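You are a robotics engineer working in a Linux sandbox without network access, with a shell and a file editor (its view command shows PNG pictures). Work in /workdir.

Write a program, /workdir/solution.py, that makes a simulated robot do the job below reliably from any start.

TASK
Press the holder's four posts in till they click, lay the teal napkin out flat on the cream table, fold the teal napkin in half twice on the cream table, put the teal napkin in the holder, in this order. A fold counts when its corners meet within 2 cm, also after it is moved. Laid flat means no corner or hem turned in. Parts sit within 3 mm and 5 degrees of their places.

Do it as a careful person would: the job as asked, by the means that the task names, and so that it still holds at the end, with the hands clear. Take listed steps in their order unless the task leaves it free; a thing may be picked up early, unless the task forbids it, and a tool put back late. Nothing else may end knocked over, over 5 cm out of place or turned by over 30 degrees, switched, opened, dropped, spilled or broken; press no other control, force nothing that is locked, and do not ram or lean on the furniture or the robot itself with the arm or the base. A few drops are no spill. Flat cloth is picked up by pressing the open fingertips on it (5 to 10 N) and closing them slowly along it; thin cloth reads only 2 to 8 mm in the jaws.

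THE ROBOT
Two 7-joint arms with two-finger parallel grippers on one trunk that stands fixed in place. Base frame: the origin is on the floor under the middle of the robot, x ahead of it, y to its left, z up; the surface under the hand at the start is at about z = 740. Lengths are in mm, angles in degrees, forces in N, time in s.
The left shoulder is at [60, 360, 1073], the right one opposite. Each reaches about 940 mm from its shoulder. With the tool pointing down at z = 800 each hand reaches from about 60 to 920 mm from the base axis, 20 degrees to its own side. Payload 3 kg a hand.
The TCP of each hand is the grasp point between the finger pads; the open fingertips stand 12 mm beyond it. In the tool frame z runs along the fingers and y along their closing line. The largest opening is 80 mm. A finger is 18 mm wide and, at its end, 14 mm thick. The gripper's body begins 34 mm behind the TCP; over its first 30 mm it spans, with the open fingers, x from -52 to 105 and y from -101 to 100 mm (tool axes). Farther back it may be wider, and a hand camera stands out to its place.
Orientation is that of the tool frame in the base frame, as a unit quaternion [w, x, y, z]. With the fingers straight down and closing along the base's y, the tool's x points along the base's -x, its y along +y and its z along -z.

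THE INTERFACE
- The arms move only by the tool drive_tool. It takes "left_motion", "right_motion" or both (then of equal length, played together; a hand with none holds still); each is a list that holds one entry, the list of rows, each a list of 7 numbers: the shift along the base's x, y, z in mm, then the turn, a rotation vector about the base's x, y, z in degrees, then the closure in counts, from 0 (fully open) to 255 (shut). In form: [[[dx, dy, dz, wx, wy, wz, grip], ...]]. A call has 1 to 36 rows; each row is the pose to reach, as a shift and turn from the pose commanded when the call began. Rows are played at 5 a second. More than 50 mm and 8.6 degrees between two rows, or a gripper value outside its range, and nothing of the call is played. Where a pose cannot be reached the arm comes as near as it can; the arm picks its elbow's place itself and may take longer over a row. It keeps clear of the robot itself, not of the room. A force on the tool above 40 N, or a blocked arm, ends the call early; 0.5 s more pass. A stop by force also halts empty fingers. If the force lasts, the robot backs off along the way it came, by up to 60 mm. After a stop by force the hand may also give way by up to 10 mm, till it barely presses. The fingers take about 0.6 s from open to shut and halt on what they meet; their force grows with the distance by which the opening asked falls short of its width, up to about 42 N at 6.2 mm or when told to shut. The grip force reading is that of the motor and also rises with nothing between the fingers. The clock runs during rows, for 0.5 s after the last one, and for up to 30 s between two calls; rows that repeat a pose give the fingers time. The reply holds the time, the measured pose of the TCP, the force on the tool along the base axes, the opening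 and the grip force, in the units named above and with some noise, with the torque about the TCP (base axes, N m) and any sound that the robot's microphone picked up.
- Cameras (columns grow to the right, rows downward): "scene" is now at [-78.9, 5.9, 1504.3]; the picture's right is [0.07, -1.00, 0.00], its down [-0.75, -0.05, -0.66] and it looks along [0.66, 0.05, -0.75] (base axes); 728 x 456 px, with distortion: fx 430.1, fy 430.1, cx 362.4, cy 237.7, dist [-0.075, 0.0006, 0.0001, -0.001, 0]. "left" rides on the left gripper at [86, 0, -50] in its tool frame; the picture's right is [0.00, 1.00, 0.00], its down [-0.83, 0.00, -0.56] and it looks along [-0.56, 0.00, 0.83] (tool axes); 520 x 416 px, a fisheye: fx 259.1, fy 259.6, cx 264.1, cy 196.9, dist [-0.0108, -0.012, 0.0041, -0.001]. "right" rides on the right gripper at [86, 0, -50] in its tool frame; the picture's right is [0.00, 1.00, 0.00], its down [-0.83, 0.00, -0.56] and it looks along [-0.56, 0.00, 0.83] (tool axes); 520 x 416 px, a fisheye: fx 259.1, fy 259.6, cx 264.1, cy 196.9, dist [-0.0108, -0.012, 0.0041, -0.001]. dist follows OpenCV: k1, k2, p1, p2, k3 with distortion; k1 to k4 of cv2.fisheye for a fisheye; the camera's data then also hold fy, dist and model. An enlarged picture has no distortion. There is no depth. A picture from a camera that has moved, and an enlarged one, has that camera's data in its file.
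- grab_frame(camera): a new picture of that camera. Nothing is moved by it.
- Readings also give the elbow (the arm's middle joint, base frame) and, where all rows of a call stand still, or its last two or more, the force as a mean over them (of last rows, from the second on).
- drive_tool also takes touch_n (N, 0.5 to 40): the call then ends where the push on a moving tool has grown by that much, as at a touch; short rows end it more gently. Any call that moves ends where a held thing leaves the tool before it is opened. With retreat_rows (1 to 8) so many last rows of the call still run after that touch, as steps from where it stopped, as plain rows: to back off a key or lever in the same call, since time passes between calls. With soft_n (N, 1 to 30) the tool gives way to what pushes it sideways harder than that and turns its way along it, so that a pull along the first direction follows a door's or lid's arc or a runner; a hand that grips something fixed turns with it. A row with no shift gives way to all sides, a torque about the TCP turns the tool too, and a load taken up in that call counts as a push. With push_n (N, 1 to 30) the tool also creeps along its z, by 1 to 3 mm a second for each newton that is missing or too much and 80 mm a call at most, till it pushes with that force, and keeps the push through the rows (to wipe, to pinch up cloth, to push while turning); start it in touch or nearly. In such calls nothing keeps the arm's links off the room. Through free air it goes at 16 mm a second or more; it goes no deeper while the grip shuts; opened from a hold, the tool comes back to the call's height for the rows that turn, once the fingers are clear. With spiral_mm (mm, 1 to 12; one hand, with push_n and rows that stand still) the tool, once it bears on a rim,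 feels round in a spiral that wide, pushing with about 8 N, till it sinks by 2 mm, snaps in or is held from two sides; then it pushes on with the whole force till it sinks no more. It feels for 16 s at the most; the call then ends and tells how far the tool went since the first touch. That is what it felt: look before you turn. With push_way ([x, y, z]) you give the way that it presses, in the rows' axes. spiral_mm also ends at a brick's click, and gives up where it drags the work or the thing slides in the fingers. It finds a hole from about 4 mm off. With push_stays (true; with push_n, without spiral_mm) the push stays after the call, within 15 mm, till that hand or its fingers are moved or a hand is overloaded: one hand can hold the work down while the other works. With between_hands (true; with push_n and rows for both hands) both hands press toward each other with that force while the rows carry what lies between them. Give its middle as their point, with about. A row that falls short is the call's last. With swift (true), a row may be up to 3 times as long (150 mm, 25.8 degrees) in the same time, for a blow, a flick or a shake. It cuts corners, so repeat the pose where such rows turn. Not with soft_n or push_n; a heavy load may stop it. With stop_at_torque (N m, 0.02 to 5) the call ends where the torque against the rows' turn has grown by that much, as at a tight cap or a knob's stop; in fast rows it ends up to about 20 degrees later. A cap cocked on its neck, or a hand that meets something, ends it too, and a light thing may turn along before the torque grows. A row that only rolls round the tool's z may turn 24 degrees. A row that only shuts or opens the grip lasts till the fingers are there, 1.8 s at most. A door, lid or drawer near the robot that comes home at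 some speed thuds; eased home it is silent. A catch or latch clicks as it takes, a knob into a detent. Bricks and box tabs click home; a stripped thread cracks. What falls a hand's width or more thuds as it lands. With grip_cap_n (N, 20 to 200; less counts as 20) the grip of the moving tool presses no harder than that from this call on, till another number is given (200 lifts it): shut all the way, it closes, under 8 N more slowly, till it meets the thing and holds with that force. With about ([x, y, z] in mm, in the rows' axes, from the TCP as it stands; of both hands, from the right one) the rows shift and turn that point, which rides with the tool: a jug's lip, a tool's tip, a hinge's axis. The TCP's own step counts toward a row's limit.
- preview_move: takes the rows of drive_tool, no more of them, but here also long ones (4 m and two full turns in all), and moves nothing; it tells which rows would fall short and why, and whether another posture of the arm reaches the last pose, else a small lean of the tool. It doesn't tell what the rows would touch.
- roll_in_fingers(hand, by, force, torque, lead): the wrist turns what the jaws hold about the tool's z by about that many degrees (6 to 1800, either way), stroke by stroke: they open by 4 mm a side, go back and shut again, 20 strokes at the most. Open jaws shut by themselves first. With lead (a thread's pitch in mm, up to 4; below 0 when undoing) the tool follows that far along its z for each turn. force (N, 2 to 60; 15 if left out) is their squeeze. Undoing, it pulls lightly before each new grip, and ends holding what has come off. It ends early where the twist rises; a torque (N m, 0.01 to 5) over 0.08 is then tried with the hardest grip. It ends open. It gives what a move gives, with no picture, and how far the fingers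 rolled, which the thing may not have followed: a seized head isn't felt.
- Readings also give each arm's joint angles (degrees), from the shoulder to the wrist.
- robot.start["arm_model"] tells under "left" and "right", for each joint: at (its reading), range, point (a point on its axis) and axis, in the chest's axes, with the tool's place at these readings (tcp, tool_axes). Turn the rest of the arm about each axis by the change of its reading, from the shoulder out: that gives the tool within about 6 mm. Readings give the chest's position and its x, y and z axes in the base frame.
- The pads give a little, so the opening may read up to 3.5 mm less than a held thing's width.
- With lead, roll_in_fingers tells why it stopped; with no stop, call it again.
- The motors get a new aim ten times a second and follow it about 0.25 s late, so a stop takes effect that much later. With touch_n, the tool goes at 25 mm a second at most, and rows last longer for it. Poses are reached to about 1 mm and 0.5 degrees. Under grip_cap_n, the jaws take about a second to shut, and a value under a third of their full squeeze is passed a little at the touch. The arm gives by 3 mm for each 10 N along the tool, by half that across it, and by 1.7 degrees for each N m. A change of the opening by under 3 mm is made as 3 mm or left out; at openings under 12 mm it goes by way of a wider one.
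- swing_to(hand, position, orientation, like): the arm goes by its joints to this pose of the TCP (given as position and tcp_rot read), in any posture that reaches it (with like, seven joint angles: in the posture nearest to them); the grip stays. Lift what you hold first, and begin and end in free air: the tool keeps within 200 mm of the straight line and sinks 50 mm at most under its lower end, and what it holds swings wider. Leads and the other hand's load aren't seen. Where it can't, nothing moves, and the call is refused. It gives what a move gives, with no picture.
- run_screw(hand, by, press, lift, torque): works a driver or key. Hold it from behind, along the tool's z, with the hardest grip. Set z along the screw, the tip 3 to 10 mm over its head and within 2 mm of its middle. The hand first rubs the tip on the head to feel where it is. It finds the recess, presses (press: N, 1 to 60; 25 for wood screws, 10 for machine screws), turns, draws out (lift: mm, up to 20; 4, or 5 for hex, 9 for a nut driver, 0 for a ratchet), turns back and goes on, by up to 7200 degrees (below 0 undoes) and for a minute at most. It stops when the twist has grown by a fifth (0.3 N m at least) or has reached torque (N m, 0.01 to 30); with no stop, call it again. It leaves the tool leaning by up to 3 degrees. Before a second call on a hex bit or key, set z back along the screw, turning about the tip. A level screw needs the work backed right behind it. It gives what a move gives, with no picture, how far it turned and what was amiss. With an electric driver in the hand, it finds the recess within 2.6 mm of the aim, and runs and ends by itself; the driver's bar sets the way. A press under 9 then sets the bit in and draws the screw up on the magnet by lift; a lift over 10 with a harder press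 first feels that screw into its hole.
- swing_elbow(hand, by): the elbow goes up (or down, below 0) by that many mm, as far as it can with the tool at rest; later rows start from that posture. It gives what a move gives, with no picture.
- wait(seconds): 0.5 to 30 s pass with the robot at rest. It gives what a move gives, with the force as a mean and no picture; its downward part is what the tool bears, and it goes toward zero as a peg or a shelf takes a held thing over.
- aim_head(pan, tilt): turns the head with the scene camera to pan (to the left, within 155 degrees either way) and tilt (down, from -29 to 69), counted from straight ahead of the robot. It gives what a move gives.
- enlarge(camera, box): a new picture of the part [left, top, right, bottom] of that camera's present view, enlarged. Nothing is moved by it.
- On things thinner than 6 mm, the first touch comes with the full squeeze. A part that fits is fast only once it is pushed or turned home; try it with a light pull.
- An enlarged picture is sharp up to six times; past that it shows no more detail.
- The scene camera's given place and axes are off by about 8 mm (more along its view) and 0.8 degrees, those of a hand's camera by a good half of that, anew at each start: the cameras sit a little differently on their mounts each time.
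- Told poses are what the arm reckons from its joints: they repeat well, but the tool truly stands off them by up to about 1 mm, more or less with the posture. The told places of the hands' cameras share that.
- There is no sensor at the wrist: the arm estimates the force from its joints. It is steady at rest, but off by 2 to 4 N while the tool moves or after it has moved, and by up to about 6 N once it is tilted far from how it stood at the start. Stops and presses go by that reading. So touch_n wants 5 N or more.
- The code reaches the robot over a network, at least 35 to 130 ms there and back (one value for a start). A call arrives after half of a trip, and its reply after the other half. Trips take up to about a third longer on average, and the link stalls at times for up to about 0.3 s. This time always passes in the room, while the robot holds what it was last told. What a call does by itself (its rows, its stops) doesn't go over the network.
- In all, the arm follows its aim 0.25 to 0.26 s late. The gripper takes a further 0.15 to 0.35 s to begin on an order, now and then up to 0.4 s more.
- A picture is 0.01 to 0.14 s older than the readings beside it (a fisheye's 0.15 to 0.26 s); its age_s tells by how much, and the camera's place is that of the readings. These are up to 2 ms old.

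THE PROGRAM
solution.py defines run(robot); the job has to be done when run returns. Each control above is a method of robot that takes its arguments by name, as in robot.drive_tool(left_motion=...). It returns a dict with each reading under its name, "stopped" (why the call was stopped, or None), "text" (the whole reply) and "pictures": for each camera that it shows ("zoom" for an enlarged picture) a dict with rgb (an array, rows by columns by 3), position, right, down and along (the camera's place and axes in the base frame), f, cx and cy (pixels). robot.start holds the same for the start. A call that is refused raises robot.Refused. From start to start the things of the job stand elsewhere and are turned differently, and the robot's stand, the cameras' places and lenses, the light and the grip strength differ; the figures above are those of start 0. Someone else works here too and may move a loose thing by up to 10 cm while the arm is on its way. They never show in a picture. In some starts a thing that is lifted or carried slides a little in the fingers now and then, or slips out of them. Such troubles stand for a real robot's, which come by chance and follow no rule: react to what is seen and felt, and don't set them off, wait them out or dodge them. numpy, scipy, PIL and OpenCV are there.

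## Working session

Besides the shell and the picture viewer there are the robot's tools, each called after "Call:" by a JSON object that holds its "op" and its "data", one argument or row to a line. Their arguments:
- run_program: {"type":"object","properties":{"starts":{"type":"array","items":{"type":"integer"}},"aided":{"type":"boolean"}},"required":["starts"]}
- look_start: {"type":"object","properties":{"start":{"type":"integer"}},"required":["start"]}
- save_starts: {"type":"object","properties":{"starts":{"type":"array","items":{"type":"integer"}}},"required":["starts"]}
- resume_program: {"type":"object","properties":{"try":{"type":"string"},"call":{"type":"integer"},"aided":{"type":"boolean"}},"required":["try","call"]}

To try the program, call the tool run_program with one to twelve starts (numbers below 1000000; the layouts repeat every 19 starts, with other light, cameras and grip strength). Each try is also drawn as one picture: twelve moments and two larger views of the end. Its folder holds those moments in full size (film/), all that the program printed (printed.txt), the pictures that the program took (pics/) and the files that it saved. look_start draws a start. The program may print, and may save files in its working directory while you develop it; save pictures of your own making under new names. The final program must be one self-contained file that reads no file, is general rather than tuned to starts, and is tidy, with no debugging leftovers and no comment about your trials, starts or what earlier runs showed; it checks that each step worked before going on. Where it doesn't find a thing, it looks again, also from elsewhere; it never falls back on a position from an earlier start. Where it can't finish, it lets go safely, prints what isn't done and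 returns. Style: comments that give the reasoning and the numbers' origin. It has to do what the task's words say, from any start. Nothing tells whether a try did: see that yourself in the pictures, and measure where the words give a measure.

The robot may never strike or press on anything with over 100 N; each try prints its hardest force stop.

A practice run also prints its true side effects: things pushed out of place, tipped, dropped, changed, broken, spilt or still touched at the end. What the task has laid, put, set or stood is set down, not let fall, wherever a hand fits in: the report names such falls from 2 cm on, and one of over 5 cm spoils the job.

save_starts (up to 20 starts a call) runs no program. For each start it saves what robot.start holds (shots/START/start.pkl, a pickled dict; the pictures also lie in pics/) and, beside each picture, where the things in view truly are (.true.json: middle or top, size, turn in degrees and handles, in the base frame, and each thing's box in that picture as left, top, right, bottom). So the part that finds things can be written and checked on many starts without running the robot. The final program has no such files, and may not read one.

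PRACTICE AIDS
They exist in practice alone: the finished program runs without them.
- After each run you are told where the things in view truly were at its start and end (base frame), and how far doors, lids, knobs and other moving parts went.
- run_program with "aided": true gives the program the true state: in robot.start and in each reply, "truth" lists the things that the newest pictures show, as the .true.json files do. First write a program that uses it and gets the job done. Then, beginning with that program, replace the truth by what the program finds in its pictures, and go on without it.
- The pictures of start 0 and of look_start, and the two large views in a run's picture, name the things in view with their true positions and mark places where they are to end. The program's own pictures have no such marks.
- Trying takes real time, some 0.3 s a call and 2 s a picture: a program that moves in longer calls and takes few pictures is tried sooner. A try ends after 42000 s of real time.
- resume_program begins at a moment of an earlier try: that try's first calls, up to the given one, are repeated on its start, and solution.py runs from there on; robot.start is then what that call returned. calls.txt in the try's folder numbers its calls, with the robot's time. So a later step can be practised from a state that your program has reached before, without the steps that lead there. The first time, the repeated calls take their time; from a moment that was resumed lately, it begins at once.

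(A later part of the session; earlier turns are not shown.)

View /workdir/v/a.png

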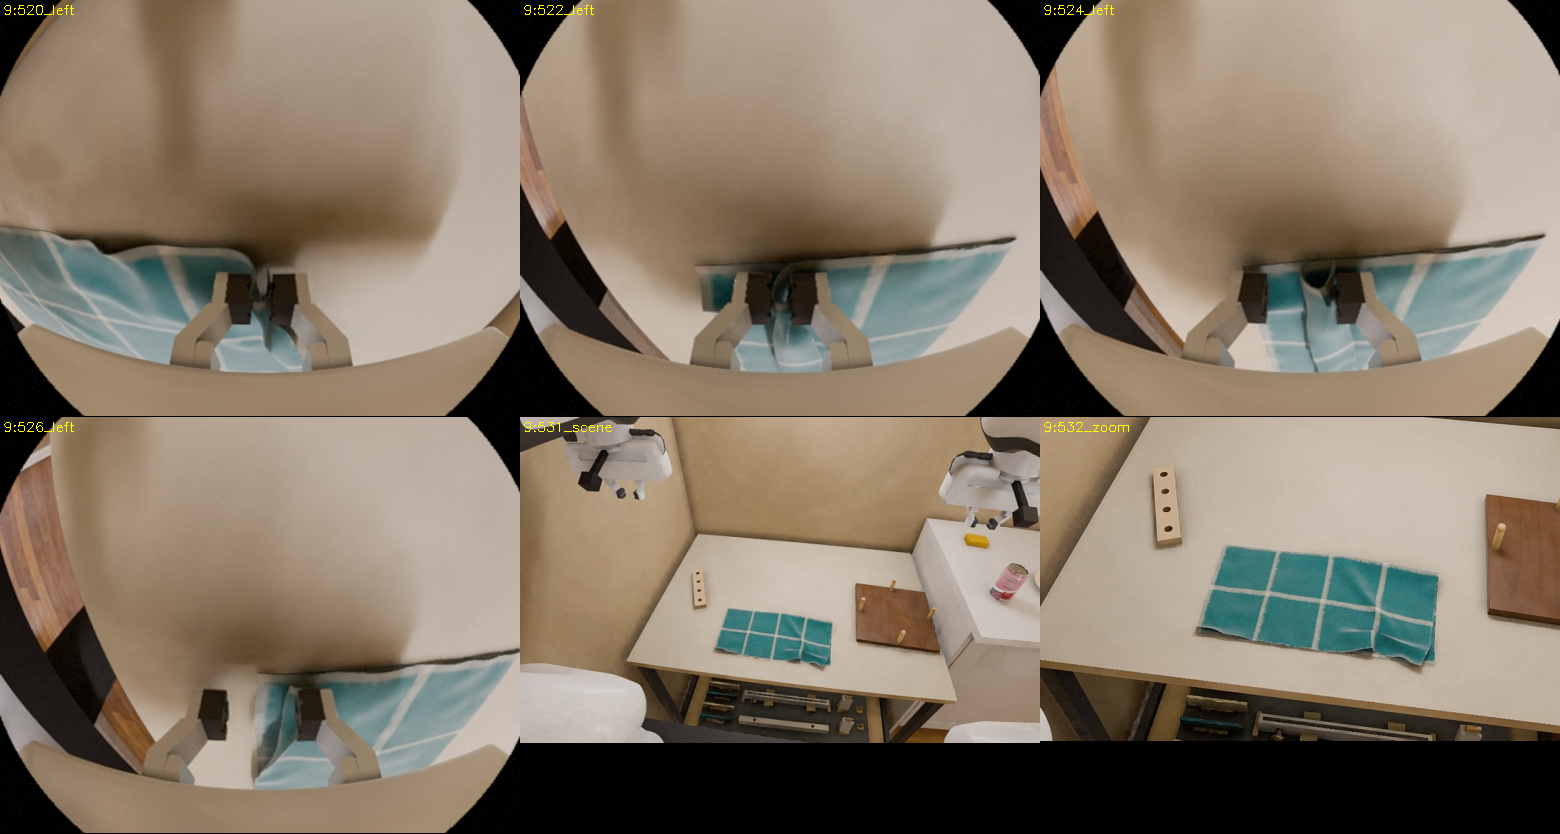

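```bash
cd /workdir; tail -1 runs/024_start9/calls.txt; cat > src/z9.py <<'E'
def rake(n,places,inward,jaws=50,beyond=4,push=7):
    pinches={h:Pinch(c+inward*(jaws/2-beyond),angle_of(inward)+90,jaws,inward,push=push) for h,c in places.items()}
    plan=n.hands.plan(pinches,lambda hold:[1])
    n.hands.hover(pinches,plan[1]); return n.hands.pinch(plan[1])
def over(n,travel,height,fwd=25,jaws=30,z0=4):
    P=n.hands.poses(); way=[]; d=unit(travel); H=list(P)
    for s,z in ((.06,.22),(.2,.62),(.38,.95),(.55,1),(.75,.72),(.92,.3),(1,0.03)):
        way.append({h:Pose(at(p.p[:2]+s*travel,TOUCH_Z+z0+z*height),p.yaw,p.lean) for h,p in P.items()})
    n.hands.carry(way[:4],110); n.rig.look('scene')
    n.hands.carry(way[4:],110); n.rig.look(H[0]); log(' end',n.hands.poses(),devtruth(n.rig,'teal napkin'))
    n.hands.work_jaws(dict.fromkeys(H,jaws),dict.fromkeys(H,d*jaws/2),5); n.rig.look(H[0])
    n.hands.shift(at(d*fwd,10),speed=50); n.rig.look(H[0])
    n.hands.shift(at(d*5,50),speed=80)
def run(robot):
    room=Room(robot); restore(room); n=Napkin(room); n.find_lane(); rig=room.rig
    if rake(n,{'left':np.array([486.,260])},np.array([0,-1.])):
        rig.look('left')
        over(n,np.array([-3,-278.]),135,z0=8)
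    n.see('fold2')
E
python3 src/build.py z9.py state=016_start9
```

```text
473 813.4 s enlarge
1615 lines
```

Call:
{"op": "resume_program", "data": {
  "try": "runs/024_start9",
  "call": 473,
  "aided": true
}}

```text
start 9: the program ran to its end; ended at 840 s after 20 calls; force stops 0; side effects: none; picture: runs/025_start9/film.png
truly, at the start (base frame, mm): napkin holder middle [627.0, -216.0, 749.0], turned -7.0 degrees; beech post middle [588.0, 363.0, 778.0], turned -69.0 degrees; beech post middle [634.0, 382.0, 778.0], turned -69.0 degrees; beech post middle [681.0, 400.0, 778.0], turned -69.0 degrees; beech post middle [727.0, 418.0, 778.0], turned -69.0 degrees; teal napkin middle [584.0, 126.0, 763.0], its own corners [[520.0, 113.0, 741.0], [644.0, 35.0, 742.0], [511.0, 170.0, 769.0], [506.0, 239.0, 741.0]], 17% lying open; cream table top [670.0, 20.0, 740.0], turned -90.0 degrees; holder top [627.0, -216.0, 758.0], turned -7.0 degrees; drilled block middle [658.0, 391.0, 749.0], turned -69.0 degrees
truly, at the end (base frame, mm): napkin holder middle [621.0, -335.0, 749.0], turned -3.0 degrees; beech post middle [615.0, -457.0, 779.0], turned -163.0 degrees; beech post middle [743.0, -341.0, 779.0], turned -154.0 degrees; beech post middle [500.0, -329.0, 779.0], turned -118.0 degrees; beech post middle [627.0, -213.0, 779.0], turned -163.0 degrees; teal napkin middle [479.0, -15.0, 747.0], its own corners [[450.0, -15.0, 751.0], [391.0, -108.0, 742.0], [386.0, -97.0, 760.0], [451.0, -49.0, 797.0]], 25% lying open; cream table top [670.0, 20.0, 740.0], turned -90.0 degrees; holder top [621.0, -335.0, 758.0], turned -3.0 degrees; drink can ring pull middle [603.0, -623.0, 1024.0], turned to -0.0 degrees (shut 0.0, open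 100.0); drink can middle [598.0, -620.0, 968.0], turned -120.0 degrees
truly, parts that move: drink can ring pull turns from 0 (shut) to 100 (open) degrees: -0 at the start, -0 to -0 on the way, -0 at the end
```

```bash
cd /workdir; src/lg.sh runs/025_start9 1,30 330; python3 src/sheet.py 025_start9 4 390 533-600
```

```text
 pinch <[486. 239. 752.] yaw 0> z [753.6] F [5.5] w [2.8] t 824.9
 end {'left': <[483.1 -63.8 764. ] yaw -0>} [([[443, 2, 743], [391, -108, 742], [386, -97, 758], [448, -24, 790]], 0.25, 790)]
SEE fold2 (([488. , -18.9, -2.2]), 205, 192, (0.904), [t[583 -22], C[582 64], C[398 66], t[ 401 -104], t[ 567 -111]]) [([[450, -15, 751], [391, -108, 742], [386, -97, 760], [451, -49, 797]], 0.25, 797)] t 840
8 pictures
```

View /workdir/v/a.png

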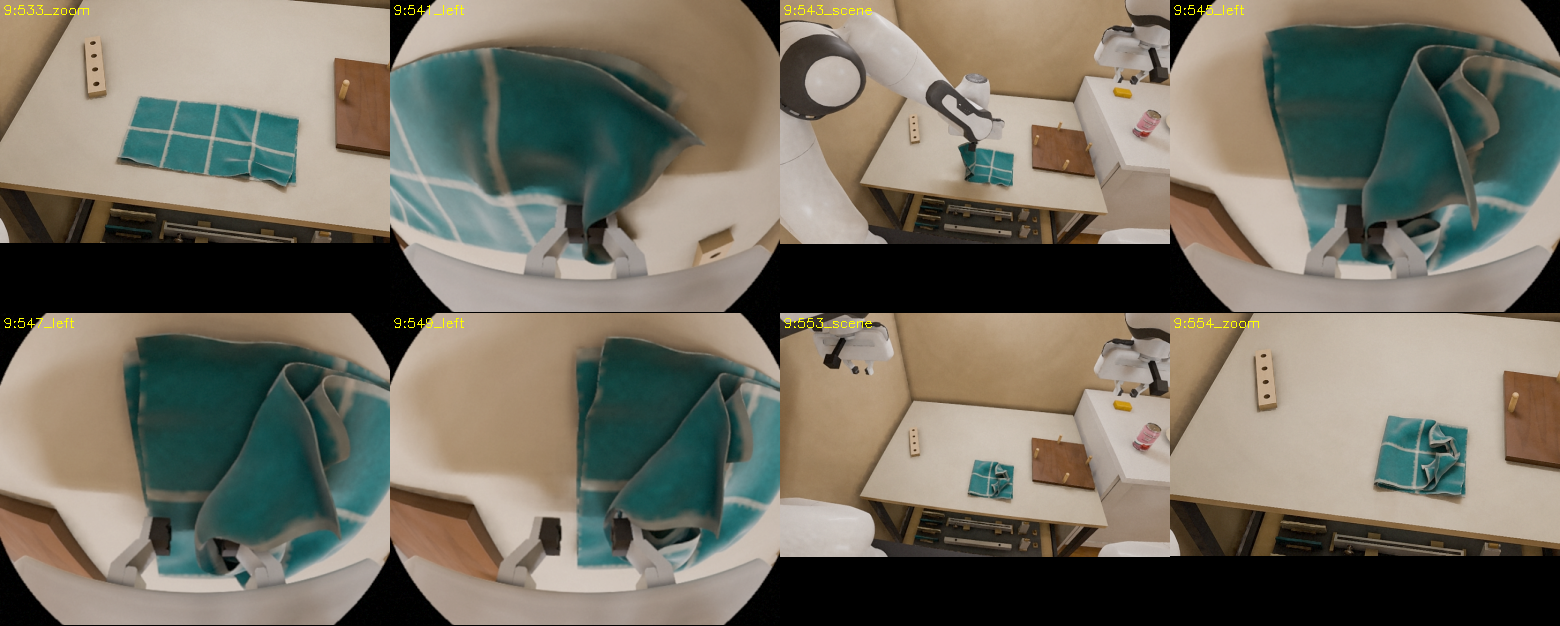

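```bash
cd /workdir; cat > src/z9.py <<'E'
def rake(n,places,inward,jaws=50,beyond=4,push=7):
    pinches={h:Pinch(c+inward*(jaws/2-beyond),angle_of(inward)+90,jaws,inward,push=push) for h,c in places.items()}
    poses={'left':tilted(at(pinches['left'].place,740+dip(15)),0,15),'right':tilted(at(pinches['right'].place,752),180,0)}
    log(n.hands.hover(pinches,poses),[n.rig.now[h+'_elbow'] for h in HANDS]); n.rig.look('scene'); return n.hands.pinch(poses)
def over(n,travel,height,fwd=25,jaws=30,z0=4):
    P=n.hands.poses(); way=[]; d=unit(travel); H=list(P)
    for s,z in ((.06,.22),(.2,.62),(.38,.95),(.55,1),(.75,.72),(.92,.3),(1,0.03)):
        way.append({h:Pose(at(p.p[:2]+s*travel,TOUCH_Z+z0+z*height),p.yaw,p.lean) for h,p in P.items()})
    n.hands.carry(way[:4],110); n.rig.look('scene')
    n.hands.carry(way[4:],110); n.rig.look(H[0]); log(' end',n.hands.poses(),devtruth(n.rig,'teal napkin'),[n.rig.now[h+'_elbow'] for h in HANDS])
    n.hands.work_jaws(dict.fromkeys(H,jaws),dict.fromkeys(H,d*jaws/2),5); n.rig.look(H[0])
    n.hands.shift(at(d*fwd,10),speed=50); n.rig.look(H[0])
    n.hands.shift(at(d*5,50),speed=80)
def run(robot):
    room=Room(robot); restore(room); n=Napkin(room); n.find_lane(); rig=room.rig
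    if rake(n,{'left':np.array([412.,261]),'right':np.array([555.,259])},np.array([0,-1.])):
        rig.look('left')
        over(n,np.array([-3,-278.]),135,z0=8)
    n.see('fold2')
E
python3 src/build.py z9.py state=016_start9
```

```text
1615 lines
```

Call:
{"op": "resume_program", "data": {
  "try": "runs/024_start9",
  "call": 473,
  "aided": true
}}

```text
start 9: the program ran to its end; ended at 853 s after 25 calls; force stops 0; side effects: none; picture: runs/026_start9/film.png
truly, at the start (base frame, mm): napkin holder middle [627.0, -216.0, 749.0], turned -7.0 degrees; beech post middle [588.0, 363.0, 778.0], turned -69.0 degrees; beech post middle [634.0, 382.0, 778.0], turned -69.0 degrees; beech post middle [681.0, 400.0, 778.0], turned -69.0 degrees; beech post middle [727.0, 418.0, 778.0], turned -69.0 degrees; teal napkin middle [584.0, 126.0, 763.0], its own corners [[520.0, 113.0, 741.0], [644.0, 35.0, 742.0], [511.0, 170.0, 769.0], [506.0, 239.0, 741.0]], 17% lying open; cream table top [670.0, 20.0, 740.0], turned -90.0 degrees; holder top [627.0, -216.0, 758.0], turned -7.0 degrees; drilled block middle [658.0, 391.0, 749.0], turned -69.0 degrees
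truly, at the end (base frame, mm): napkin holder middle [621.0, -335.0, 749.0], turned -3.0 degrees; beech post middle [615.0, -457.0, 779.0], turned -163.0 degrees; beech post middle [743.0, -341.0, 779.0], turned -154.0 degrees; beech post middle [500.0, -329.0, 779.0], turned -118.0 degrees; beech post middle [627.0, -213.0, 779.0], turned -163.0 degrees; teal napkin middle [482.0, 11.0, 748.0], its own corners [[539.0, 105.0, 741.0], [394.0, -108.0, 743.0], [385.0, -88.0, 758.0], [398.0, 67.0, 766.0]], 27% lying open; cream table top [670.0, 20.0, 740.0], turned -90.0 degrees; holder top [621.0, -335.0, 758.0], turned -3.0 degrees; drink can ring pull middle [603.0, -623.0, 1024.0], turned to -0.0 degrees (shut 0.0, open 100.0); drink can middle [598.0, -620.0, 968.0], turned -120.0 degrees
truly, parts that move: drink can ring pull turns from 0 (shut) to 100 (open) degrees: -0 at the start, -0 to -0 on the way, -0 at the end
```

```bash
cd /workdir; src/lg.sh runs/026_start9 1,30 330; python3 src/sheet.py 026_start9 4 390 534-600
```

```text
True [[70.1, 324.1, 1397], [307.2, -165.1, 1162.1]]
 pinch <[412. 240. 753.9] yaw 0 lean [15. 0.]> <[555. 238. 752.] yaw 180> z [755.9 754.1] F [8.2 6.5] w [2, 3.1] t 835.2
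 end {'left': <[410.2 52.2 876.6] yaw 0 lean [14.9 0. ]>, 'right': <[553.3 32.8 872.3] yaw 180>} [([[533, 117, 763], [394, -108, 743], [384, -88, 757], [400, 53, 870]], 0.27, 882)] [[112.1, 255, 1378], [304.2, -310.1, 1284.1]]
SEE fold2 (([489.8, 0.2, 88.3]), 228, 205, (0.787), [t[587 62], t[520 108], t[395 68], C[ 405 -106], C[ 566 -109]]) [([[539, 105, 741], [394, -108, 743], [385, -88, 758], [398, 67, 766]], 0.27, 776)] t 852.8
9 pictures
```

View /workdir/v/a.png

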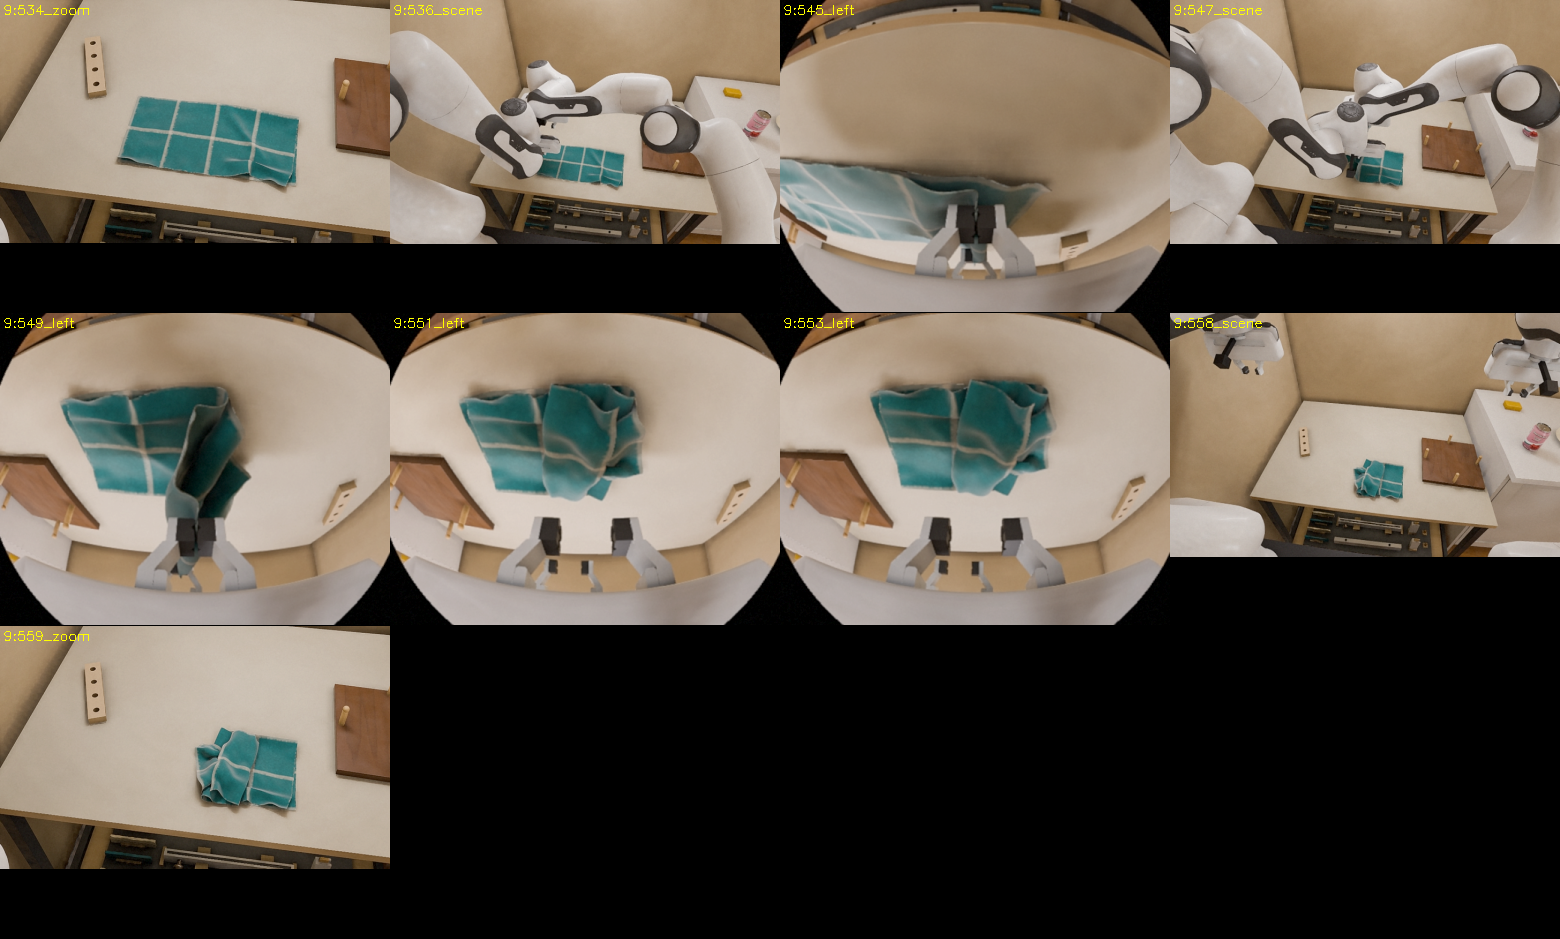

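```bash
cd /workdir; ls runs | tail -3; cat runs/026_start9/log.txt | cut -c1-260; tail -28 runs/026_start9/calls.txt | cut -c1-160; ls runs/026_start9; cat src/g_napkin.py | head -5
```

```text
024_start9
025_start9
026_start9
True [[70.1, 324.1, 1397.0], [307.2, -165.1, 1162.1]]
  pinch <[412.  240.  753.9] yaw 0 lean [15.  0.]> <[555. 238. 752.] yaw 180 lean [-0.  0.]> z [755.9 754.1] F [8.2 6.5] w [2.0, 3.1] t 835.2
 end {'left': <[410.2  52.2 876.6] yaw 0 lean [14.9  0. ]>, 'right': <[553.3  32.8 872.3] yaw 180 lean [0.1 0.2]>} [([[533, 117, 763], [394, -108, 743], [384, -88, 757], [400, 53, 870]], 0.27, 882.0)] [[112.1, 255.0, 1378.0], [304.2, -310.1, 1284.1]]
SEE fold2 (array([489.8,   0.2,  88.3]), 228, 205, np.float64(0.787), [t[587  62], t[520 108], t[395  68], C[ 405 -106], C[ 566 -109]]) [([[539, 105, 741], [394, -108, 743], [385, -88, 758], [398, 67, 766]], 0.27, 776.0)] t 852.8
471 813.3 s swing_to
472 813.3 s grab_frame
473 813.4 s enlarge
474 821.0 s drive_tool
475 821.1 s grab_frame
476 823.9 s drive_tool
477 825.3 s drive_tool
478 826.9 s drive_tool
479 828.5 s drive_tool
480 830.1 s drive_tool
481 831.6 s drive_tool
482 834.2 s drive_tool
483 835.2 s drive_tool
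484 835.3 s grab_frame
485 837.9 s drive_tool
486 838.0 s grab_frame
487 839.2 s drive_tool
488 839.3 s grab_frame
489 841.3 s drive_tool
490 841.3 s grab_frame
491 843.3 s drive_tool
492 843.4 s grab_frame
493 844.4 s drive_tool
494 845.2 s drive_tool
495 849.0 s swing_to
496 852.8 s swing_to
497 852.9 s grab_frame
498 853.0 s enlarge
calls.txt
film
film.png
log.txt
pics
printed.txt
seen.pkl
solution.py
state.pkl
# ---- Steps 2 to 4: the napkin ----


class Napkin:
    """Lays the napkin flat, folds it twice and puts it in the holder."""
```

```bash
cd /workdir; cat > src/z10.py <<'E'
def run(robot):
    room=Room(robot); restore(room); rig=room.rig
    t=rig.now['text']; log(t[:t.find('truth')][:1500])
E
python3 src/build.py z10.py state=016_start9
```

```text
1599 lines
```

Call:
{"op": "resume_program", "data": {
  "try": "runs/026_start9",
  "call": 487
}}

```text
start 9: the program ran to its end; ended at 839 s after 0 calls; force stops 0; side effects: nh napkin is still touched; picture: runs/027_start9/film.png
truly, at the start (base frame, mm): napkin holder middle [627.0, -216.0, 749.0], turned -7.0 degrees; beech post middle [588.0, 363.0, 778.0], turned -69.0 degrees; beech post middle [634.0, 382.0, 778.0], turned -69.0 degrees; beech post middle [681.0, 400.0, 778.0], turned -69.0 degrees; beech post middle [727.0, 418.0, 778.0], turned -69.0 degrees; teal napkin middle [584.0, 126.0, 763.0], its own corners [[520.0, 113.0, 741.0], [644.0, 35.0, 742.0], [511.0, 170.0, 769.0], [506.0, 239.0, 741.0]], 17% lying open; cream table top [670.0, 20.0, 740.0], turned -90.0 degrees; holder top [627.0, -216.0, 758.0], turned -7.0 degrees; drilled block middle [658.0, 391.0, 749.0], turned -69.0 degrees
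truly, at the end (base frame, mm): napkin holder middle [621.0, -335.0, 749.0], turned -3.0 degrees; beech post middle [615.0, -457.0, 779.0], turned -163.0 degrees; beech post middle [743.0, -341.0, 779.0], turned -154.0 degrees; beech post middle [500.0, -329.0, 779.0], turned -118.0 degrees; beech post middle [627.0, -213.0, 779.0], turned -163.0 degrees; teal napkin middle [486.0, 17.0, 774.0], its own corners [[533.0, 119.0, 764.0], [394.0, -108.0, 743.0], [384.0, -88.0, 757.0], [400.0, 53.0, 870.0]], 27% lying open; cream table top [670.0, 20.0, 740.0], turned -90.0 degrees; holder top [621.0, -335.0, 758.0], turned -3.0 degrees; drilled block middle [658.0, 392.0, 749.0], turned -68.0 degrees
truly, parts that move: drink can ring pull turns from 0 (shut) to 100 (open) degrees: -0 at the start, -0 to -0 on the way, -0 at the end
```

```bash
cd /workdir; cat runs/027_start9/log.txt
```

```text
time_s: 839.2
left_position: [410.2, 52.1, 876.3]
left_tcp_rot: [0.13, -0.001, 0.991, 0.0]
left_wrist_force: [-0.6, -1.3, 1.1]
left_ft_torque: [-0.03, -0.24, 0.17]
left_width: 2.0
left_grasp_force: 35.0
left_joint angles: [-80.9, -9.0, 124.0, 150.8, -12.5, 13.7, 56.2]
left_elbow: [112.0, 255.0, 1378.0]
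left hand out of reach, approached as far as the arm can: row 3 (row 3: the arm would meet the other arm; short by 13.0 mm and 0.0 degrees)
right_position: [553.3, 32.8, 872.5]
right_tcp_rot: [-0.002, 1.0, -0.001, 0.001]
right_wrist_force: [2.1, -1.0, 0.0]
right_ft_torque: [0.27, 0.38, -0.03]
right_width: 3.1
right_grasp_force: 41.3
right_joint angles: [-1.6, 38.4, 43.9, 107.6, -35.1, 48.2, -119.6]
right_elbow: [304.0, -310.1, 1284.0]
left joints allow a turn about the tool's z of: [280.0, -120.0]
right joints allow a turn about the tool's z of: [20.0, -100.0]
chest position: [-0.2, 0.1, 1073.2]
chest axes: [[1.0, 0.0, 0.0], [0.0, 1.0, -0.0001], [0.0, 0.0001, 1.0]]
head pan, tilt: [8.0, 44.1
```

```bash
cd /workdir; cat > src/z10.py <<'E'
def pv(rig,way):
    m={}
    for h in HANDS:
        p0,r0=rig.pose(h).p,rig.rot(h)
        m[h+'_motion']=[[[*map(float,w[h].p-p0),*map(float,Rotation.from_matrix(w[h].rot@r0.T).as_rotvec(degrees=True)),100] for w in way]]
    t=time.time(); r=rig.robot.preview_move(**m); return r,time.time()-t
def run(robot):
    room=Room(robot); restore(room); rig=room.rig; first=True
    for xn in (447,405):
      for ys in ((-93,212),(10,315)):
        for name,L,R in (('15/0',[(15,0)]*3,[(0,0)]*3),('0/0',[(0,0)]*3,[(0,0)]*3),('20/-12..0',[(20,0)]*3,[(-12,0),(-6,0),(0,8)]),('0/-25',[(0,0),(10,0),(20,0)],[(-25,0),(-10,0),(0,12)]),('25/0',[(25,0)]*3,[(0,0),(0,0),(0,12)]),('y',[(15,-10)]*3,[(0,12)]*3)):
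            def both(t,z,f=1):
                y=ys[0]+t*(ys[1]-ys[0]); li=lambda A:[np.interp(t,[0,.5,1],[a[k] for a in A]) for k in (0,1)]
                return {'left':Pose([xn,y,z],0,li(L)),'right':Pose([xn+150,y,z],180,li(R))}
            a=both(0,1000); way=[{h:rig.pose(h).blend(a[h],t) for h in HANDS} for t in (.33,.67,1)]+[both(0,754),both(.2,840),both(.5,890),both(.8,840),both(1,762)]
            r,dt=pv(rig,way)
            if first: log(list(r),dt); log(r['text'][:900]); first=False
            log(xn,ys,name,r['text'].replace('\n',' | ')[:330])
E
python3 src/build.py z10.py state=016_start9
```

```text
1614 lines
```

Call:
{"op": "resume_program", "data": {
  "try": "runs/024_start9",
  "call": 473
}}

```text
start 9: the program ran to its end; ended at 815 s after 24 calls; force stops 0; side effects: none; picture: runs/028_start9/film.png
truly, at the start (base frame, mm): napkin holder middle [627.0, -216.0, 749.0], turned -7.0 degrees; beech post middle [588.0, 363.0, 778.0], turned -69.0 degrees; beech post middle [634.0, 382.0, 778.0], turned -69.0 degrees; beech post middle [681.0, 400.0, 778.0], turned -69.0 degrees; beech post middle [727.0, 418.0, 778.0], turned -69.0 degrees; teal napkin middle [584.0, 126.0, 763.0], its own corners [[520.0, 113.0, 741.0], [644.0, 35.0, 742.0], [511.0, 170.0, 769.0], [506.0, 239.0, 741.0]], 17% lying open; cream table top [670.0, 20.0, 740.0], turned -90.0 degrees; holder top [627.0, -216.0, 758.0], turned -7.0 degrees; drilled block middle [658.0, 391.0, 749.0], turned -69.0 degrees
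truly, at the end (base frame, mm): napkin holder middle [621.0, -335.0, 749.0], turned -3.0 degrees; beech post middle [615.0, -457.0, 779.0], turned -163.0 degrees; beech post middle [743.0, -341.0, 779.0], turned -154.0 degrees; beech post middle [500.0, -329.0, 779.0], turned -118.0 degrees; beech post middle [627.0, -213.0, 779.0], turned -163.0 degrees; teal napkin middle [480.0, 76.0, 742.0], its own corners [[397.0, 261.0, 742.0], [391.0, -108.0, 742.0], [379.0, -86.0, 754.0], [400.0, 261.0, 754.0]], 48% lying open; cream table top [670.0, 20.0, 740.0], turned -90.0 degrees; holder top [621.0, -335.0, 758.0], turned -3.0 degrees; drink can ring pull middle [603.0, -623.0, 1024.0], turned to -0.0 degrees (shut 0.0, open 100.0); drink can middle [598.0, -620.0, 968.0], turned -120.0 degrees
truly, parts that move: drink can ring pull turns from 0 (shut) to 100 (open) degrees: -0 at the start, -0 to -0 on the way, -0 at the end
```

```bash
cd /workdir; head -c 2500 runs/028_start9/log.txt
```

```text
['stopped', 'text', 'right hand would fall short', 'pictures'] 1.620018482208252
right hand would fall short: row 3, 4, 5, 6, 7, 8 (row 3: the arm would meet the other arm; short by 41.0 mm and 97.0 degrees; another posture of the arm reaches the last pose)
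447 (-93, 212) 15/0 right hand would fall short: row 3, 4, 5, 6, 7, 8 (row 3: the arm would meet the other arm; short by 41.0 mm and 97.0 degrees; another posture of the arm reaches the last pose)
447 (-93, 212) 0/0 left hand would fall short: row 3 (row 3: the arm would meet the other arm; short by 66.0 mm and 0.0 degrees; another posture of the arm reaches the last pose) | right hand would fall short: row 3, 4, 5, 6, 7, 8 (row 3: the arm would meet the other arm; short by 46.0 mm and 109.0 degrees; another posture of the arm reaches the l
447 (-93, 212) 20/-12..0 left hand would fall short: row 3, 5, 6, 7, 8 (row 3: the arm would meet the other arm; short by 55.0 mm and 2.0 degrees; another posture of the arm reaches the last pose) | right hand would fall short: row 3, 4, 5, 6, 7, 8 (row 3: the arm would meet the other arm; short by 36.0 mm and 86.0 degrees; another posture of the arm re
447 (-93, 212) 0/-25 right hand would fall short: row 3, 4, 5, 6, 7, 8 (row 3: the arm would meet the other arm; short by 49.0 mm and 115.0 degrees; another posture of the arm reaches the last pose)
447 (-93, 212) 25/0 left hand would fall short: row 3 (row 3: the arm would meet the other arm; short by 50.0 mm and 2.0 degrees; another posture of the arm reaches the last pose) | right hand would fall short: row 3, 4, 5, 6, 7, 8 (row 3: the arm would meet the other arm; short by 36.0 mm and 85.0 degrees; another posture of the arm reaches the la
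447 (-93, 212) y left hand would fall short: row 3 (row 3: the arm would meet the other arm; short by 35.0 mm and 1.0 degrees; another posture of the arm reaches the last pose) | right hand would fall short: row 3, 4, 5, 6, 7, 8 (row 3: the arm would meet the other arm; short by 26.0 mm and 62.0 degrees; another posture of the arm reaches the la
447 (10, 315) 15/0 right hand would fall short: row 3, 4, 5, 6, 7, 8 (row 3: the arm would meet the other arm; short by 49.0 mm and 97.0 degrees; no clear posture reaches the last pose from here)
447 (10, 315) 0/0 left hand would fall short: row 3 (row 3: the arm would meet the other arm; short by 55.0 mm and 0.0 degrees; another posture of the arm reaches the last pose) | right hand would fall short: row 3, 4, 5, 6, 7, 8 (row 3: the arm
```

```bash
cd /workdir; python3 - <<'E'
import sys; sys.path.insert(0,'/tmp')
from ed import *
Z='/workdir/src/z10.py'
sub(Z,"first=True\n","first=False\n    rig.go({'left':Pose([430,300,1000]),'right':Pose([620,-300,1000],180)})\n")
sub(Z,"log(xn,ys,name,r['text'].replace('\\n',' | ')[:330])","import re; log(xn,ys,name,re.sub(r'hand would fall short|the arm would|; another.*|; no clear.*|degrees','',r['text']).replace('\\n',' | ')[:170])")
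sub(Z,"for t in (.33,.67,1)]","for t in (1,)]")
E
python3 src/build.py z10.py state=016_start9
```

```text
1615 lines
```

Call:
{"op": "resume_program", "data": {
  "try": "runs/024_start9",
  "call": 473
}}

```text
start 9: the program ran to its end; ended at 821 s after 25 calls; force stops 0; side effects: none; picture: runs/029_start9/film.png
truly, at the start (base frame, mm): napkin holder middle [627.0, -216.0, 749.0], turned -7.0 degrees; beech post middle [588.0, 363.0, 778.0], turned -69.0 degrees; beech post middle [634.0, 382.0, 778.0], turned -69.0 degrees; beech post middle [681.0, 400.0, 778.0], turned -69.0 degrees; beech post middle [727.0, 418.0, 778.0], turned -69.0 degrees; teal napkin middle [584.0, 126.0, 763.0], its own corners [[520.0, 113.0, 741.0], [644.0, 35.0, 742.0], [511.0, 170.0, 769.0], [506.0, 239.0, 741.0]], 17% lying open; cream table top [670.0, 20.0, 740.0], turned -90.0 degrees; holder top [627.0, -216.0, 758.0], turned -7.0 degrees; drilled block middle [658.0, 391.0, 749.0], turned -69.0 degrees
truly, at the end (base frame, mm): napkin holder middle [621.0, -335.0, 749.0], turned -3.0 degrees; beech post middle [615.0, -457.0, 779.0], turned -163.0 degrees; beech post middle [743.0, -341.0, 779.0], turned -154.0 degrees; beech post middle [500.0, -329.0, 779.0], turned -118.0 degrees; beech post middle [627.0, -213.0, 779.0], turned -163.0 degrees; teal napkin middle [480.0, 76.0, 742.0], its own corners [[397.0, 261.0, 742.0], [391.0, -108.0, 742.0], [379.0, -86.0, 754.0], [400.0, 261.0, 754.0]], 48% lying open; cream table top [670.0, 20.0, 740.0], turned -90.0 degrees; holder top [621.0, -335.0, 758.0], turned -3.0 degrees; drink can middle [598.0, -620.0, 968.0], turned -120.0 degrees; drink can ring pull middle [603.0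, -623.0, 1024.0], turned to -0.0 degrees (shut 0.0, open 100.0); drilled block middle [658.0, 392.0, 749.0], turned -68.0 degrees; beeswax block middle [888.0, -650.0, 924.0], turned -96.0 degrees
truly, parts that move: drink can ring pull turns from 0 (shut) to 100 (open) degrees: -0 at the start, -0 to -0 on the way, -0 at the end
```

```bash
cd /workdir; cat runs/029_start9/log.txt
```

```text
447 (-93, 212) 15/0 left : row 1 (row 1:  meet the other arm; short by 62.0 mm and 2.0 
447 (-93, 212) 0/0 left : row 1 (row 1:  meet the other arm; short by 39.0 mm and 0.0  | right : row 1 (row 1:  meet the other arm; short by 10.0 mm and 0.0 
447 (-93, 212) 20/-12..0 every row is in reach
447 (-93, 212) 0/-25 left : row 1 (row 1:  meet the other arm; short by 39.0 mm and 0.0 
447 (-93, 212) 25/0 left : row 1 (row 1:  meet the other arm; short by 20.0 mm and 1.0 
447 (-93, 212) y left : row 4 (row 4:  meet the other arm; short by 83.0 mm and 0.0 
447 (10, 315) 15/0 right : row 5, 6 (row 5:  meet the other arm; short by 16.0 mm and 0.0 
447 (10, 315) 0/0 left : row 1 (row 1:  meet the other arm; short by 22.0 mm and 0.0  | right : row 1, 5, 6 (row 1:  meet the other arm; short by 12.0 mm and 0.0 
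447 (10, 315) 20/-12..0 right : row 6 (row 6: the arm is stretched; short by 98.0 mm and 4.0 
447 (10, 315) 0/-25 right : row 4, 5, 6 (row 4:  meet the other arm; short by 23.0 mm and 2.0 
447 (10, 315) 25/0 left : row 6 (row 6: joint 3, 6 at its end (1 is at the shoulder); short by 26.0 mm and 1.0  | right : row 6 (row 6: the arm is stretched; short by 70.0 mm and 3.0 
447 (10, 315) y right : row 6 (row 6: the arm is stretched; short by 55.0 mm and 0.0 
405 (-93, 212) 15/0 left : row 1 (row 1:  meet the other arm; short by 60.0 mm and 2.0 
405 (-93, 212) 0/0 left : row 1 (row 1:  meet the other arm; short by 39.0 mm and 0.0  | right : row 1 (row 1:  meet the other arm; short by 10.0 mm and 0.0 
405 (-93, 212) 20/-12..0 every row is in reach
405 (-93, 212) 0/-25 left : row 1, 4 (row 1:  meet the other arm; short by 45.0 mm and 0.0 
405 (-93, 212) 25/0 every row is in reach
405 (-93, 212) y every row is in reach
405 (10, 315) 15/0 right : row 6 (row 6:  meet the other arm; short by 65.0 mm and 0.0 
405 (10, 315) 0/0 left : row 1 (row 1:  meet the other arm; short by 22.0 mm and 0.0  | right : row 1, 6 (row 1:  meet the other arm; short by 13.0 mm and 0.0 
405 (10, 315) 20/-12..0 left : row 6 (row 6: joint 6 at its end (1 is at the shoulder); short by 10.0 mm and 0.0  | right : row 6 (row 6: the arm is stretched; short by 33.0 mm and 1.0 
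405 (10, 315) 0/-25 left : row 1 (row 1:  meet the other arm; short by 8.0 mm and 0.0  | right : row 6 (row 6: the arm is stretched; short by 13.0 mm and 1.0 
405 (10, 315) 25/0 right : row 6 (row 6:  meet the other arm; short by 34.0 mm and 2.0 
405 (10, 315) y right : row 6 (row 6: the arm is stretched; short by 10.0 mm and 0.0 
```

```bash
cd /workdir; python3 - <<'E'
import sys; sys.path.insert(0,'/tmp')
from ed import *
# outline: teal map of any view, and matching
sub(E_,'''class Outline:
    """The napkin as one view shows it, taken to lie at one height."""

    def __init__(self, view, cream, table, level=TABLE_Z + 2):
        chart = self.chart = Chart(table, np.array([360.0, 510.0]), 1.5)
        grid = chart.grid(level)
        tint = view.sample(grid, tints(view, cream))[..., 0] * seen(view, grid)
        tint *= chart.mask(placed(rectangle(*TABLE_SIZE), table))
        self.teal = tint < min(-0.15, 0.45 * np.median(tint[tint < -0.15])) if np.any(tint < -0.15) else tint < -0.15
''','''def teal_in(view, cream, grid):
    """Which points of a grid the view shows as teal: over about half of the napkin's own tint."""
    tint = view.sample(grid, tints(view, cream))[..., 0] * seen(view, grid)
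    return tint < (min(-0.15, 0.45 * np.median(tint[tint < -0.15])) if np.any(tint < -0.15) else -0.15)


class Outline:
    """The napkin as one view shows it, taken to lie at one height."""

    def __init__(self, view, cream, table, level=TABLE_Z + 2):
        chart = self.chart = Chart(table, np.array([360.0, 510.0]), 1.5)
        self.level = level
        self.teal = teal_in(view, cream, chart.grid(level)) & chart.mask(placed(rectangle(*TABLE_SIZE), table))
''')
open(E_,'a').write('''
    def shift_to(self, view, cream, place):
        """How far a closer view puts the cloth round that place from here, and how well the two then agree."""
        patch, wide = Chart(place, 90.0, 1.5), Chart(place, 111.0, 1.5)
        grid = patch.grid(self.level)
        close = (teal_in(view, cream, grid) - 0.5) * seen(view, grid)
        cells = self.chart.cells(wide.grid(0)).astype(np.float32)
        own = cv2.remap(self.teal.astype(np.float32), cells[..., 0], cells[..., 1], cv2.INTER_LINEAR) - 0.5
        _, best, _, cell = cv2.minMaxLoc(cv2.matchTemplate(own, close.astype(np.float32), cv2.TM_CCORR))
        return patch.origin - wide.places(cell), best / max(np.sum(close ** 2), 1.0)
''')
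between(F,'    def carry(self','    def let_go','''    def carry(self, way, speed, rest=1):
        """Takes the hands through a list of {hand: pose}; True if they get to its end and still hold.

        A call ends early where a hand loses its hold or an elbow has to dodge, so it goes on from there.
        """
        for _ in range(4):
            way = [self.poses()] + list(way)
            reply = self.rig.follow({h: [poses[h] for poses in way[1:]] for h in self.pinches}, speed, rest=rest)
            now = self.poses()
            if all(dist(now[h].p, way[-1][h].p) < 8 for h in now):
                return all(map(self.holds, now))
            log("  short", now, [l for l in reply["text"].splitlines() if "out of reach" in l])  # DEV
            if max(np.linalg.norm(self.rig.force(hand)) for hand in now) > 25:
                break
            detours = [sum(dist(a[h].p, now[h].p) + dist(now[h].p, b[h].p) - dist(a[h].p, b[h].p) for h in now)
                       for a, b in zip(way, way[1:])]
            way = way[int(np.argmin(detours)) + 1:]
        return False

''')
sub(F,"[pose.at_height(max(min(self.rig.pose(h).p[2], 1000.0), TRAVEL_Z)), pose.at_height(TRAVEL_Z)]\n                         for h, pose in poses.items()}, speed=225","[pose.at_height(TRAVEL_Z + 30), pose.at_height(TRAVEL_Z)] for h, pose in poses.items()},\n                        speed=225")
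between('/workdir/src/g_napkin.py','    def fold(self',None,'''    def rake(self, places, inward):
        """Pinches for {hand: place on an edge}: one finger stands on the cloth, the other rakes the edge up to it."""
        return {hand: Pinch(place + (RAKED - RAKE_JAWS / 2) * inward, angle_of(inward) + 90, RAKE_JAWS, inward, push=RAKE_PUSH)
                for hand, place in places.items()}

    def take(self, outline, pinches, poses):
        """Makes the pinches, each set right by its hand's own look; the corrections, or None if they failed."""
        if not self.hands.hover(pinches, poses):
            log("  hover failed", self.hands.poses())  # DEV
            return None
        shifts = {}
        for hand, pinch in pinches.items():
            view = self.room.look(hand)
            shifts[hand], agreement = outline.shift_to(view, self.room.cream[hand], pinch.place)
            keep(self.room, "hover", view, hand); log("  shift", hand, shifts[hand], round(agreement, 2))  # DEV
        if not self.hands.pinch({hand: pose.moved(at(shifts[hand], 0)) for hand, pose in poses.items()}):
            self.hands.let_go(iron=True)
            return None
        return shifts

    def fold_over(self, targets, leans):
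        """Carries the raked edge over to {hand: place of the opposite edge} and lets it unroll there."""
        starts = self.hands.poses()
        ahead = unit(sum(targets[h] - starts[h].p[:2] for h in HANDS))
        ends = {h: targets[h] - (RAKED + SHORT) * ahead for h in HANDS}
        way = []
        for t, z in ARC:
            places = {h: at(starts[h].p[:2] + t * (ends[h] - starts[h].p[:2]), TOUCH_Z + z) for h in HANDS}
            options = {h: [Pose(places[h], starts[h].yaw, lean) for lean in leans[h]] for h in HANDS}
            way.append({h: next((pose for pose in options[h] if reaches(h, pose)), options[h][-1]) for h in HANDS})
        done = self.hands.carry(way, 110)
        log("  over", done, *self.hands.poses().values(), devtruth(self.rig, "teal napkin"), [self.rig.now[h + "_elbow"] for h in HANDS])  # DEV
        self.hands.unroll(ahead)
        return done

    def sides_of(self, outline):
        """The corners of the outline's box: near right, far right, far left, near left."""
        turn = wrap(outline.box[2], 90)
        size = (outline.length, outline.width)[::1 if abs(outline.box[2]) < 45 else -1]
        return placed(rectangle(*size), (*outline.box[:2], turn)), heading(turn)

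    def fold_first(self, outline):
        (near_right, far_right, far_left, near_left), ahead = self.sides_of(outline)
        inset = INSET * left_of(ahead)
        pinches = self.rake({"left": far_left - inset, "right": far_right + inset}, -ahead)
        plan = self.hands.plan(pinches, lambda hold: [True])
        shifts = plan and self.take(outline, pinches, plan[1])
        if shifts is None:
            return False
        return self.fold_over({"left": near_left - inset + shifts["left"], "right": near_right + inset + shifts["right"]},
                              dict.fromkeys(HANDS, [(0, 0), (10, 0)]))

    def fold_second(self, outline):
        (near_right, far_right, far_left, near_left), ahead = self.sides_of(outline)
        insets = {"left": INSET * ahead, "right": -(INSET + 12) * ahead}
        pinches = self.rake({"left": near_right + insets["left"], "right": far_right + insets["right"]}, left_of(ahead))
        poses = {"left": Pose(at(pinches["left"].place, TOUCH_Z), angle_of(ahead)),
                 "right": tilted(at(pinches["right"].place, TABLE_Z + dip(18)), angle_of(ahead) + 180, 18)}
        shifts = self.take(outline, pinches, poses)
        if shifts is None:
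            return False
        targets = {"left": near_left, "right": far_left}
        return self.fold_over({h: targets[h] + insets[h] + shifts[h] for h in HANDS},
                              {"left": [(20, 0), (12, 0), (0, 0)],
                               "right": [(-18, 0), (-9, 0), (0, 0), (0, 8), (0, 16), (0, 24), (0, 32)]})
''')
sub('/workdir/src/g_napkin.py','''napkin ----
''','''napkin ----

RAKE_JAWS = 54.0
RAKE_PUSH = 9.0
RAKED = 47.0
INSET = 14.0
SHORT = 0.0
ARC = ((0.06, 35), (0.2, 88), (0.38, 132), (0.55, 139), (0.75, 102), (0.92, 45), (1, 10))
''')
open(F,'a').write('''
    def unroll(self, ahead):
        """Opens the leading fingers wide, so that the edge which stands in the jaws can spring out flat."""
        self.work_jaws(dict.fromkeys(self.pinches, 64.0), dict.fromkeys(self.pinches, 36 * ahead), 5)
        log("  open", devtruth(self.rig, "teal napkin")); self.rig.look("left")  # DEV
        self.rig.follow({h: [pose.moved(at(14 * ahead, 14)), pose.moved(at(24 * ahead, 60))] for h, pose in self.poses().items()}, 60)
''')
E
cat > src/z8.py <<'E'
def run(robot):
    room=Room(robot); restore(room); n=Napkin(room); n.find_lane(); log('lane',n.lane,n.near)
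    o=n.see('flat'); n.fold_first(o); o=n.see('fold1'); n.fold_second(o); n.see('fold2')
E
python3 src/build.py z8.py state=016_start9
```

```text
1667 lines
```

Call:
{"op": "resume_program", "data": {
  "try": "runs/020_start9",
  "call": 451,
  "aided": true
}}

```text
start 9: the program ran to its end; ended at 849 s after 36 calls; force stops 0; side effects: none; picture: runs/030_start9/film.png
truly, at the start (base frame, mm): napkin holder middle [627.0, -216.0, 749.0], turned -7.0 degrees; beech post middle [588.0, 363.0, 778.0], turned -69.0 degrees; beech post middle [634.0, 382.0, 778.0], turned -69.0 degrees; beech post middle [681.0, 400.0, 778.0], turned -69.0 degrees; beech post middle [727.0, 418.0, 778.0], turned -69.0 degrees; teal napkin middle [584.0, 126.0, 763.0], its own corners [[520.0, 113.0, 741.0], [644.0, 35.0, 742.0], [511.0, 170.0, 769.0], [506.0, 239.0, 741.0]], 17% lying open; cream table top [670.0, 20.0, 740.0], turned -90.0 degrees; holder top [627.0, -216.0, 758.0], turned -7.0 degrees; drilled block middle [658.0, 391.0, 749.0], turned -69.0 degrees
truly, at the end (base frame, mm): napkin holder middle [621.0, -335.0, 749.0], turned -3.0 degrees; beech post middle [615.0, -457.0, 779.0], turned -163.0 degrees; beech post middle [743.0, -341.0, 779.0], turned -154.0 degrees; beech post middle [500.0, -329.0, 779.0], turned -118.0 degrees; beech post middle [627.0, -213.0, 779.0], turned -163.0 degrees; teal napkin middle [501.0, 185.0, 744.0], its own corners [[394.0, 259.0, 742.0], [406.0, 238.0, 751.0], [422.0, 280.0, 741.0], [418.0, 260.0, 742.0]], 27% lying open; cream table top [670.0, 20.0, 740.0], turned -90.0 degrees; holder top [621.0, -335.0, 758.0], turned -3.0 degrees; drink can ring pull middle [603.0, -623.0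, 1024.0], turned to -0.0 degrees (shut 0.0, open 100.0); drink can middle [598.0, -620.0, 968.0], turned -120.0 degrees
truly, parts that move: drink can ring pull turns from 0 (shut) to 100 (open) degrees: -0 at the start, -0 to -0 on the way, -0 at the end
```

```bash
cd /workdir; src/lg.sh runs/030_start9 2,30 330; grep -c ELBOW runs/030_start9/log.txt; python3 src/sheet.py 030_start9 4 390 left right zoom; ls runs/030_start9/pics | grep png | tr '\n' ' '
```

```text
SEE flat (([586.7, 68.7, -0.9]), 376, 372, (0.961), [C[761 242], C[410 240], C[405 -92], C[ 761 -108]]) [([[397, 253, 743], [396, -95, 741], [761, -115, 741], [765, 258, 741]], 0.97, 754)] t 783
 shift left [-1.5 4.5] 0.95
 shift right [0. 0.] 0.97
 pinch <[755.9 242.6 752. ] yaw -91> <[ 752.1 -105.9 752. ] yaw 89> z [753.6 753.8] F [8. 9.7] w [2, 1.8] t 795.5
 over True <[447.1 247.6 762.2] yaw -91> <[ 442.9 -101.2 762.5] yaw 89> [([[393, 257, 744], [393, -101, 741], [443, -107, 750], [447, 262, 749]], 0.52, 768)] [[243.1, 317.9, 1340], [249.9, -270.9, 1324.2]]
 open [([[393, 259, 745], [391, -101, 741], [413, -105, 750], [431, 259, 763]], 0.52, 763)]
SEE fold1 (([498.8, 72. , 90. ]), 382, 206, (0.947), [C[594 257], t[406 245], t[402 -98], C[ 588 -112]]) [([[393, 259, 745], [391, -101, 741], [413, -105, 750], [431, 259, 763]], 0.52, 763)] t 810.5
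 shift left [-3. 0.] 0.98
 shift right [-19.5 1.5] 0.86
 pinch <[406.5 -98.9 752. ] yaw -0> <[556.5 -97.4 754.2] yaw 180 lean [-18. 0.]> z [753.8 755.8] F [9.9 7.4] w [2.1, 2.2] t 827.5
 over True <[407.2 215.3 761.8] yaw 0 lean [20.3 -0.1]> <[556.3 218.1 764.4] yaw 180> [([[394, 258, 746], [415, 216, 764], [422, 203, 768], [421, 258, 751]], 0.25, 773)] [[218.1, 209.1, 1315.8], [316.9, -165, 1120.9]]
 open [([[394, 259, 743], [406, 225, 762], [421, 221, 773], [420, 260, 748]], 0.25, 773)]
SEE fold2 (([502.6, 192. , 3.4]), 201, 186, (0.888), [t[592 265], t[433 275], t[405 243], C[418 103], C[602 118]]) [([[394, 259, 742], [406, 238, 751], [422, 280, 741], [418, 260, 742]], 0.27, 769)] t 848.6
0
10 pictures
510_zoom.png 511_scene.png 512_zoom.png 514_left.png 515_right.png 523_left.png 528_scene.png 529_zoom.png 531_left.png 532_right.png 540_left.png 545_scene.png 546_zoom.png 
```

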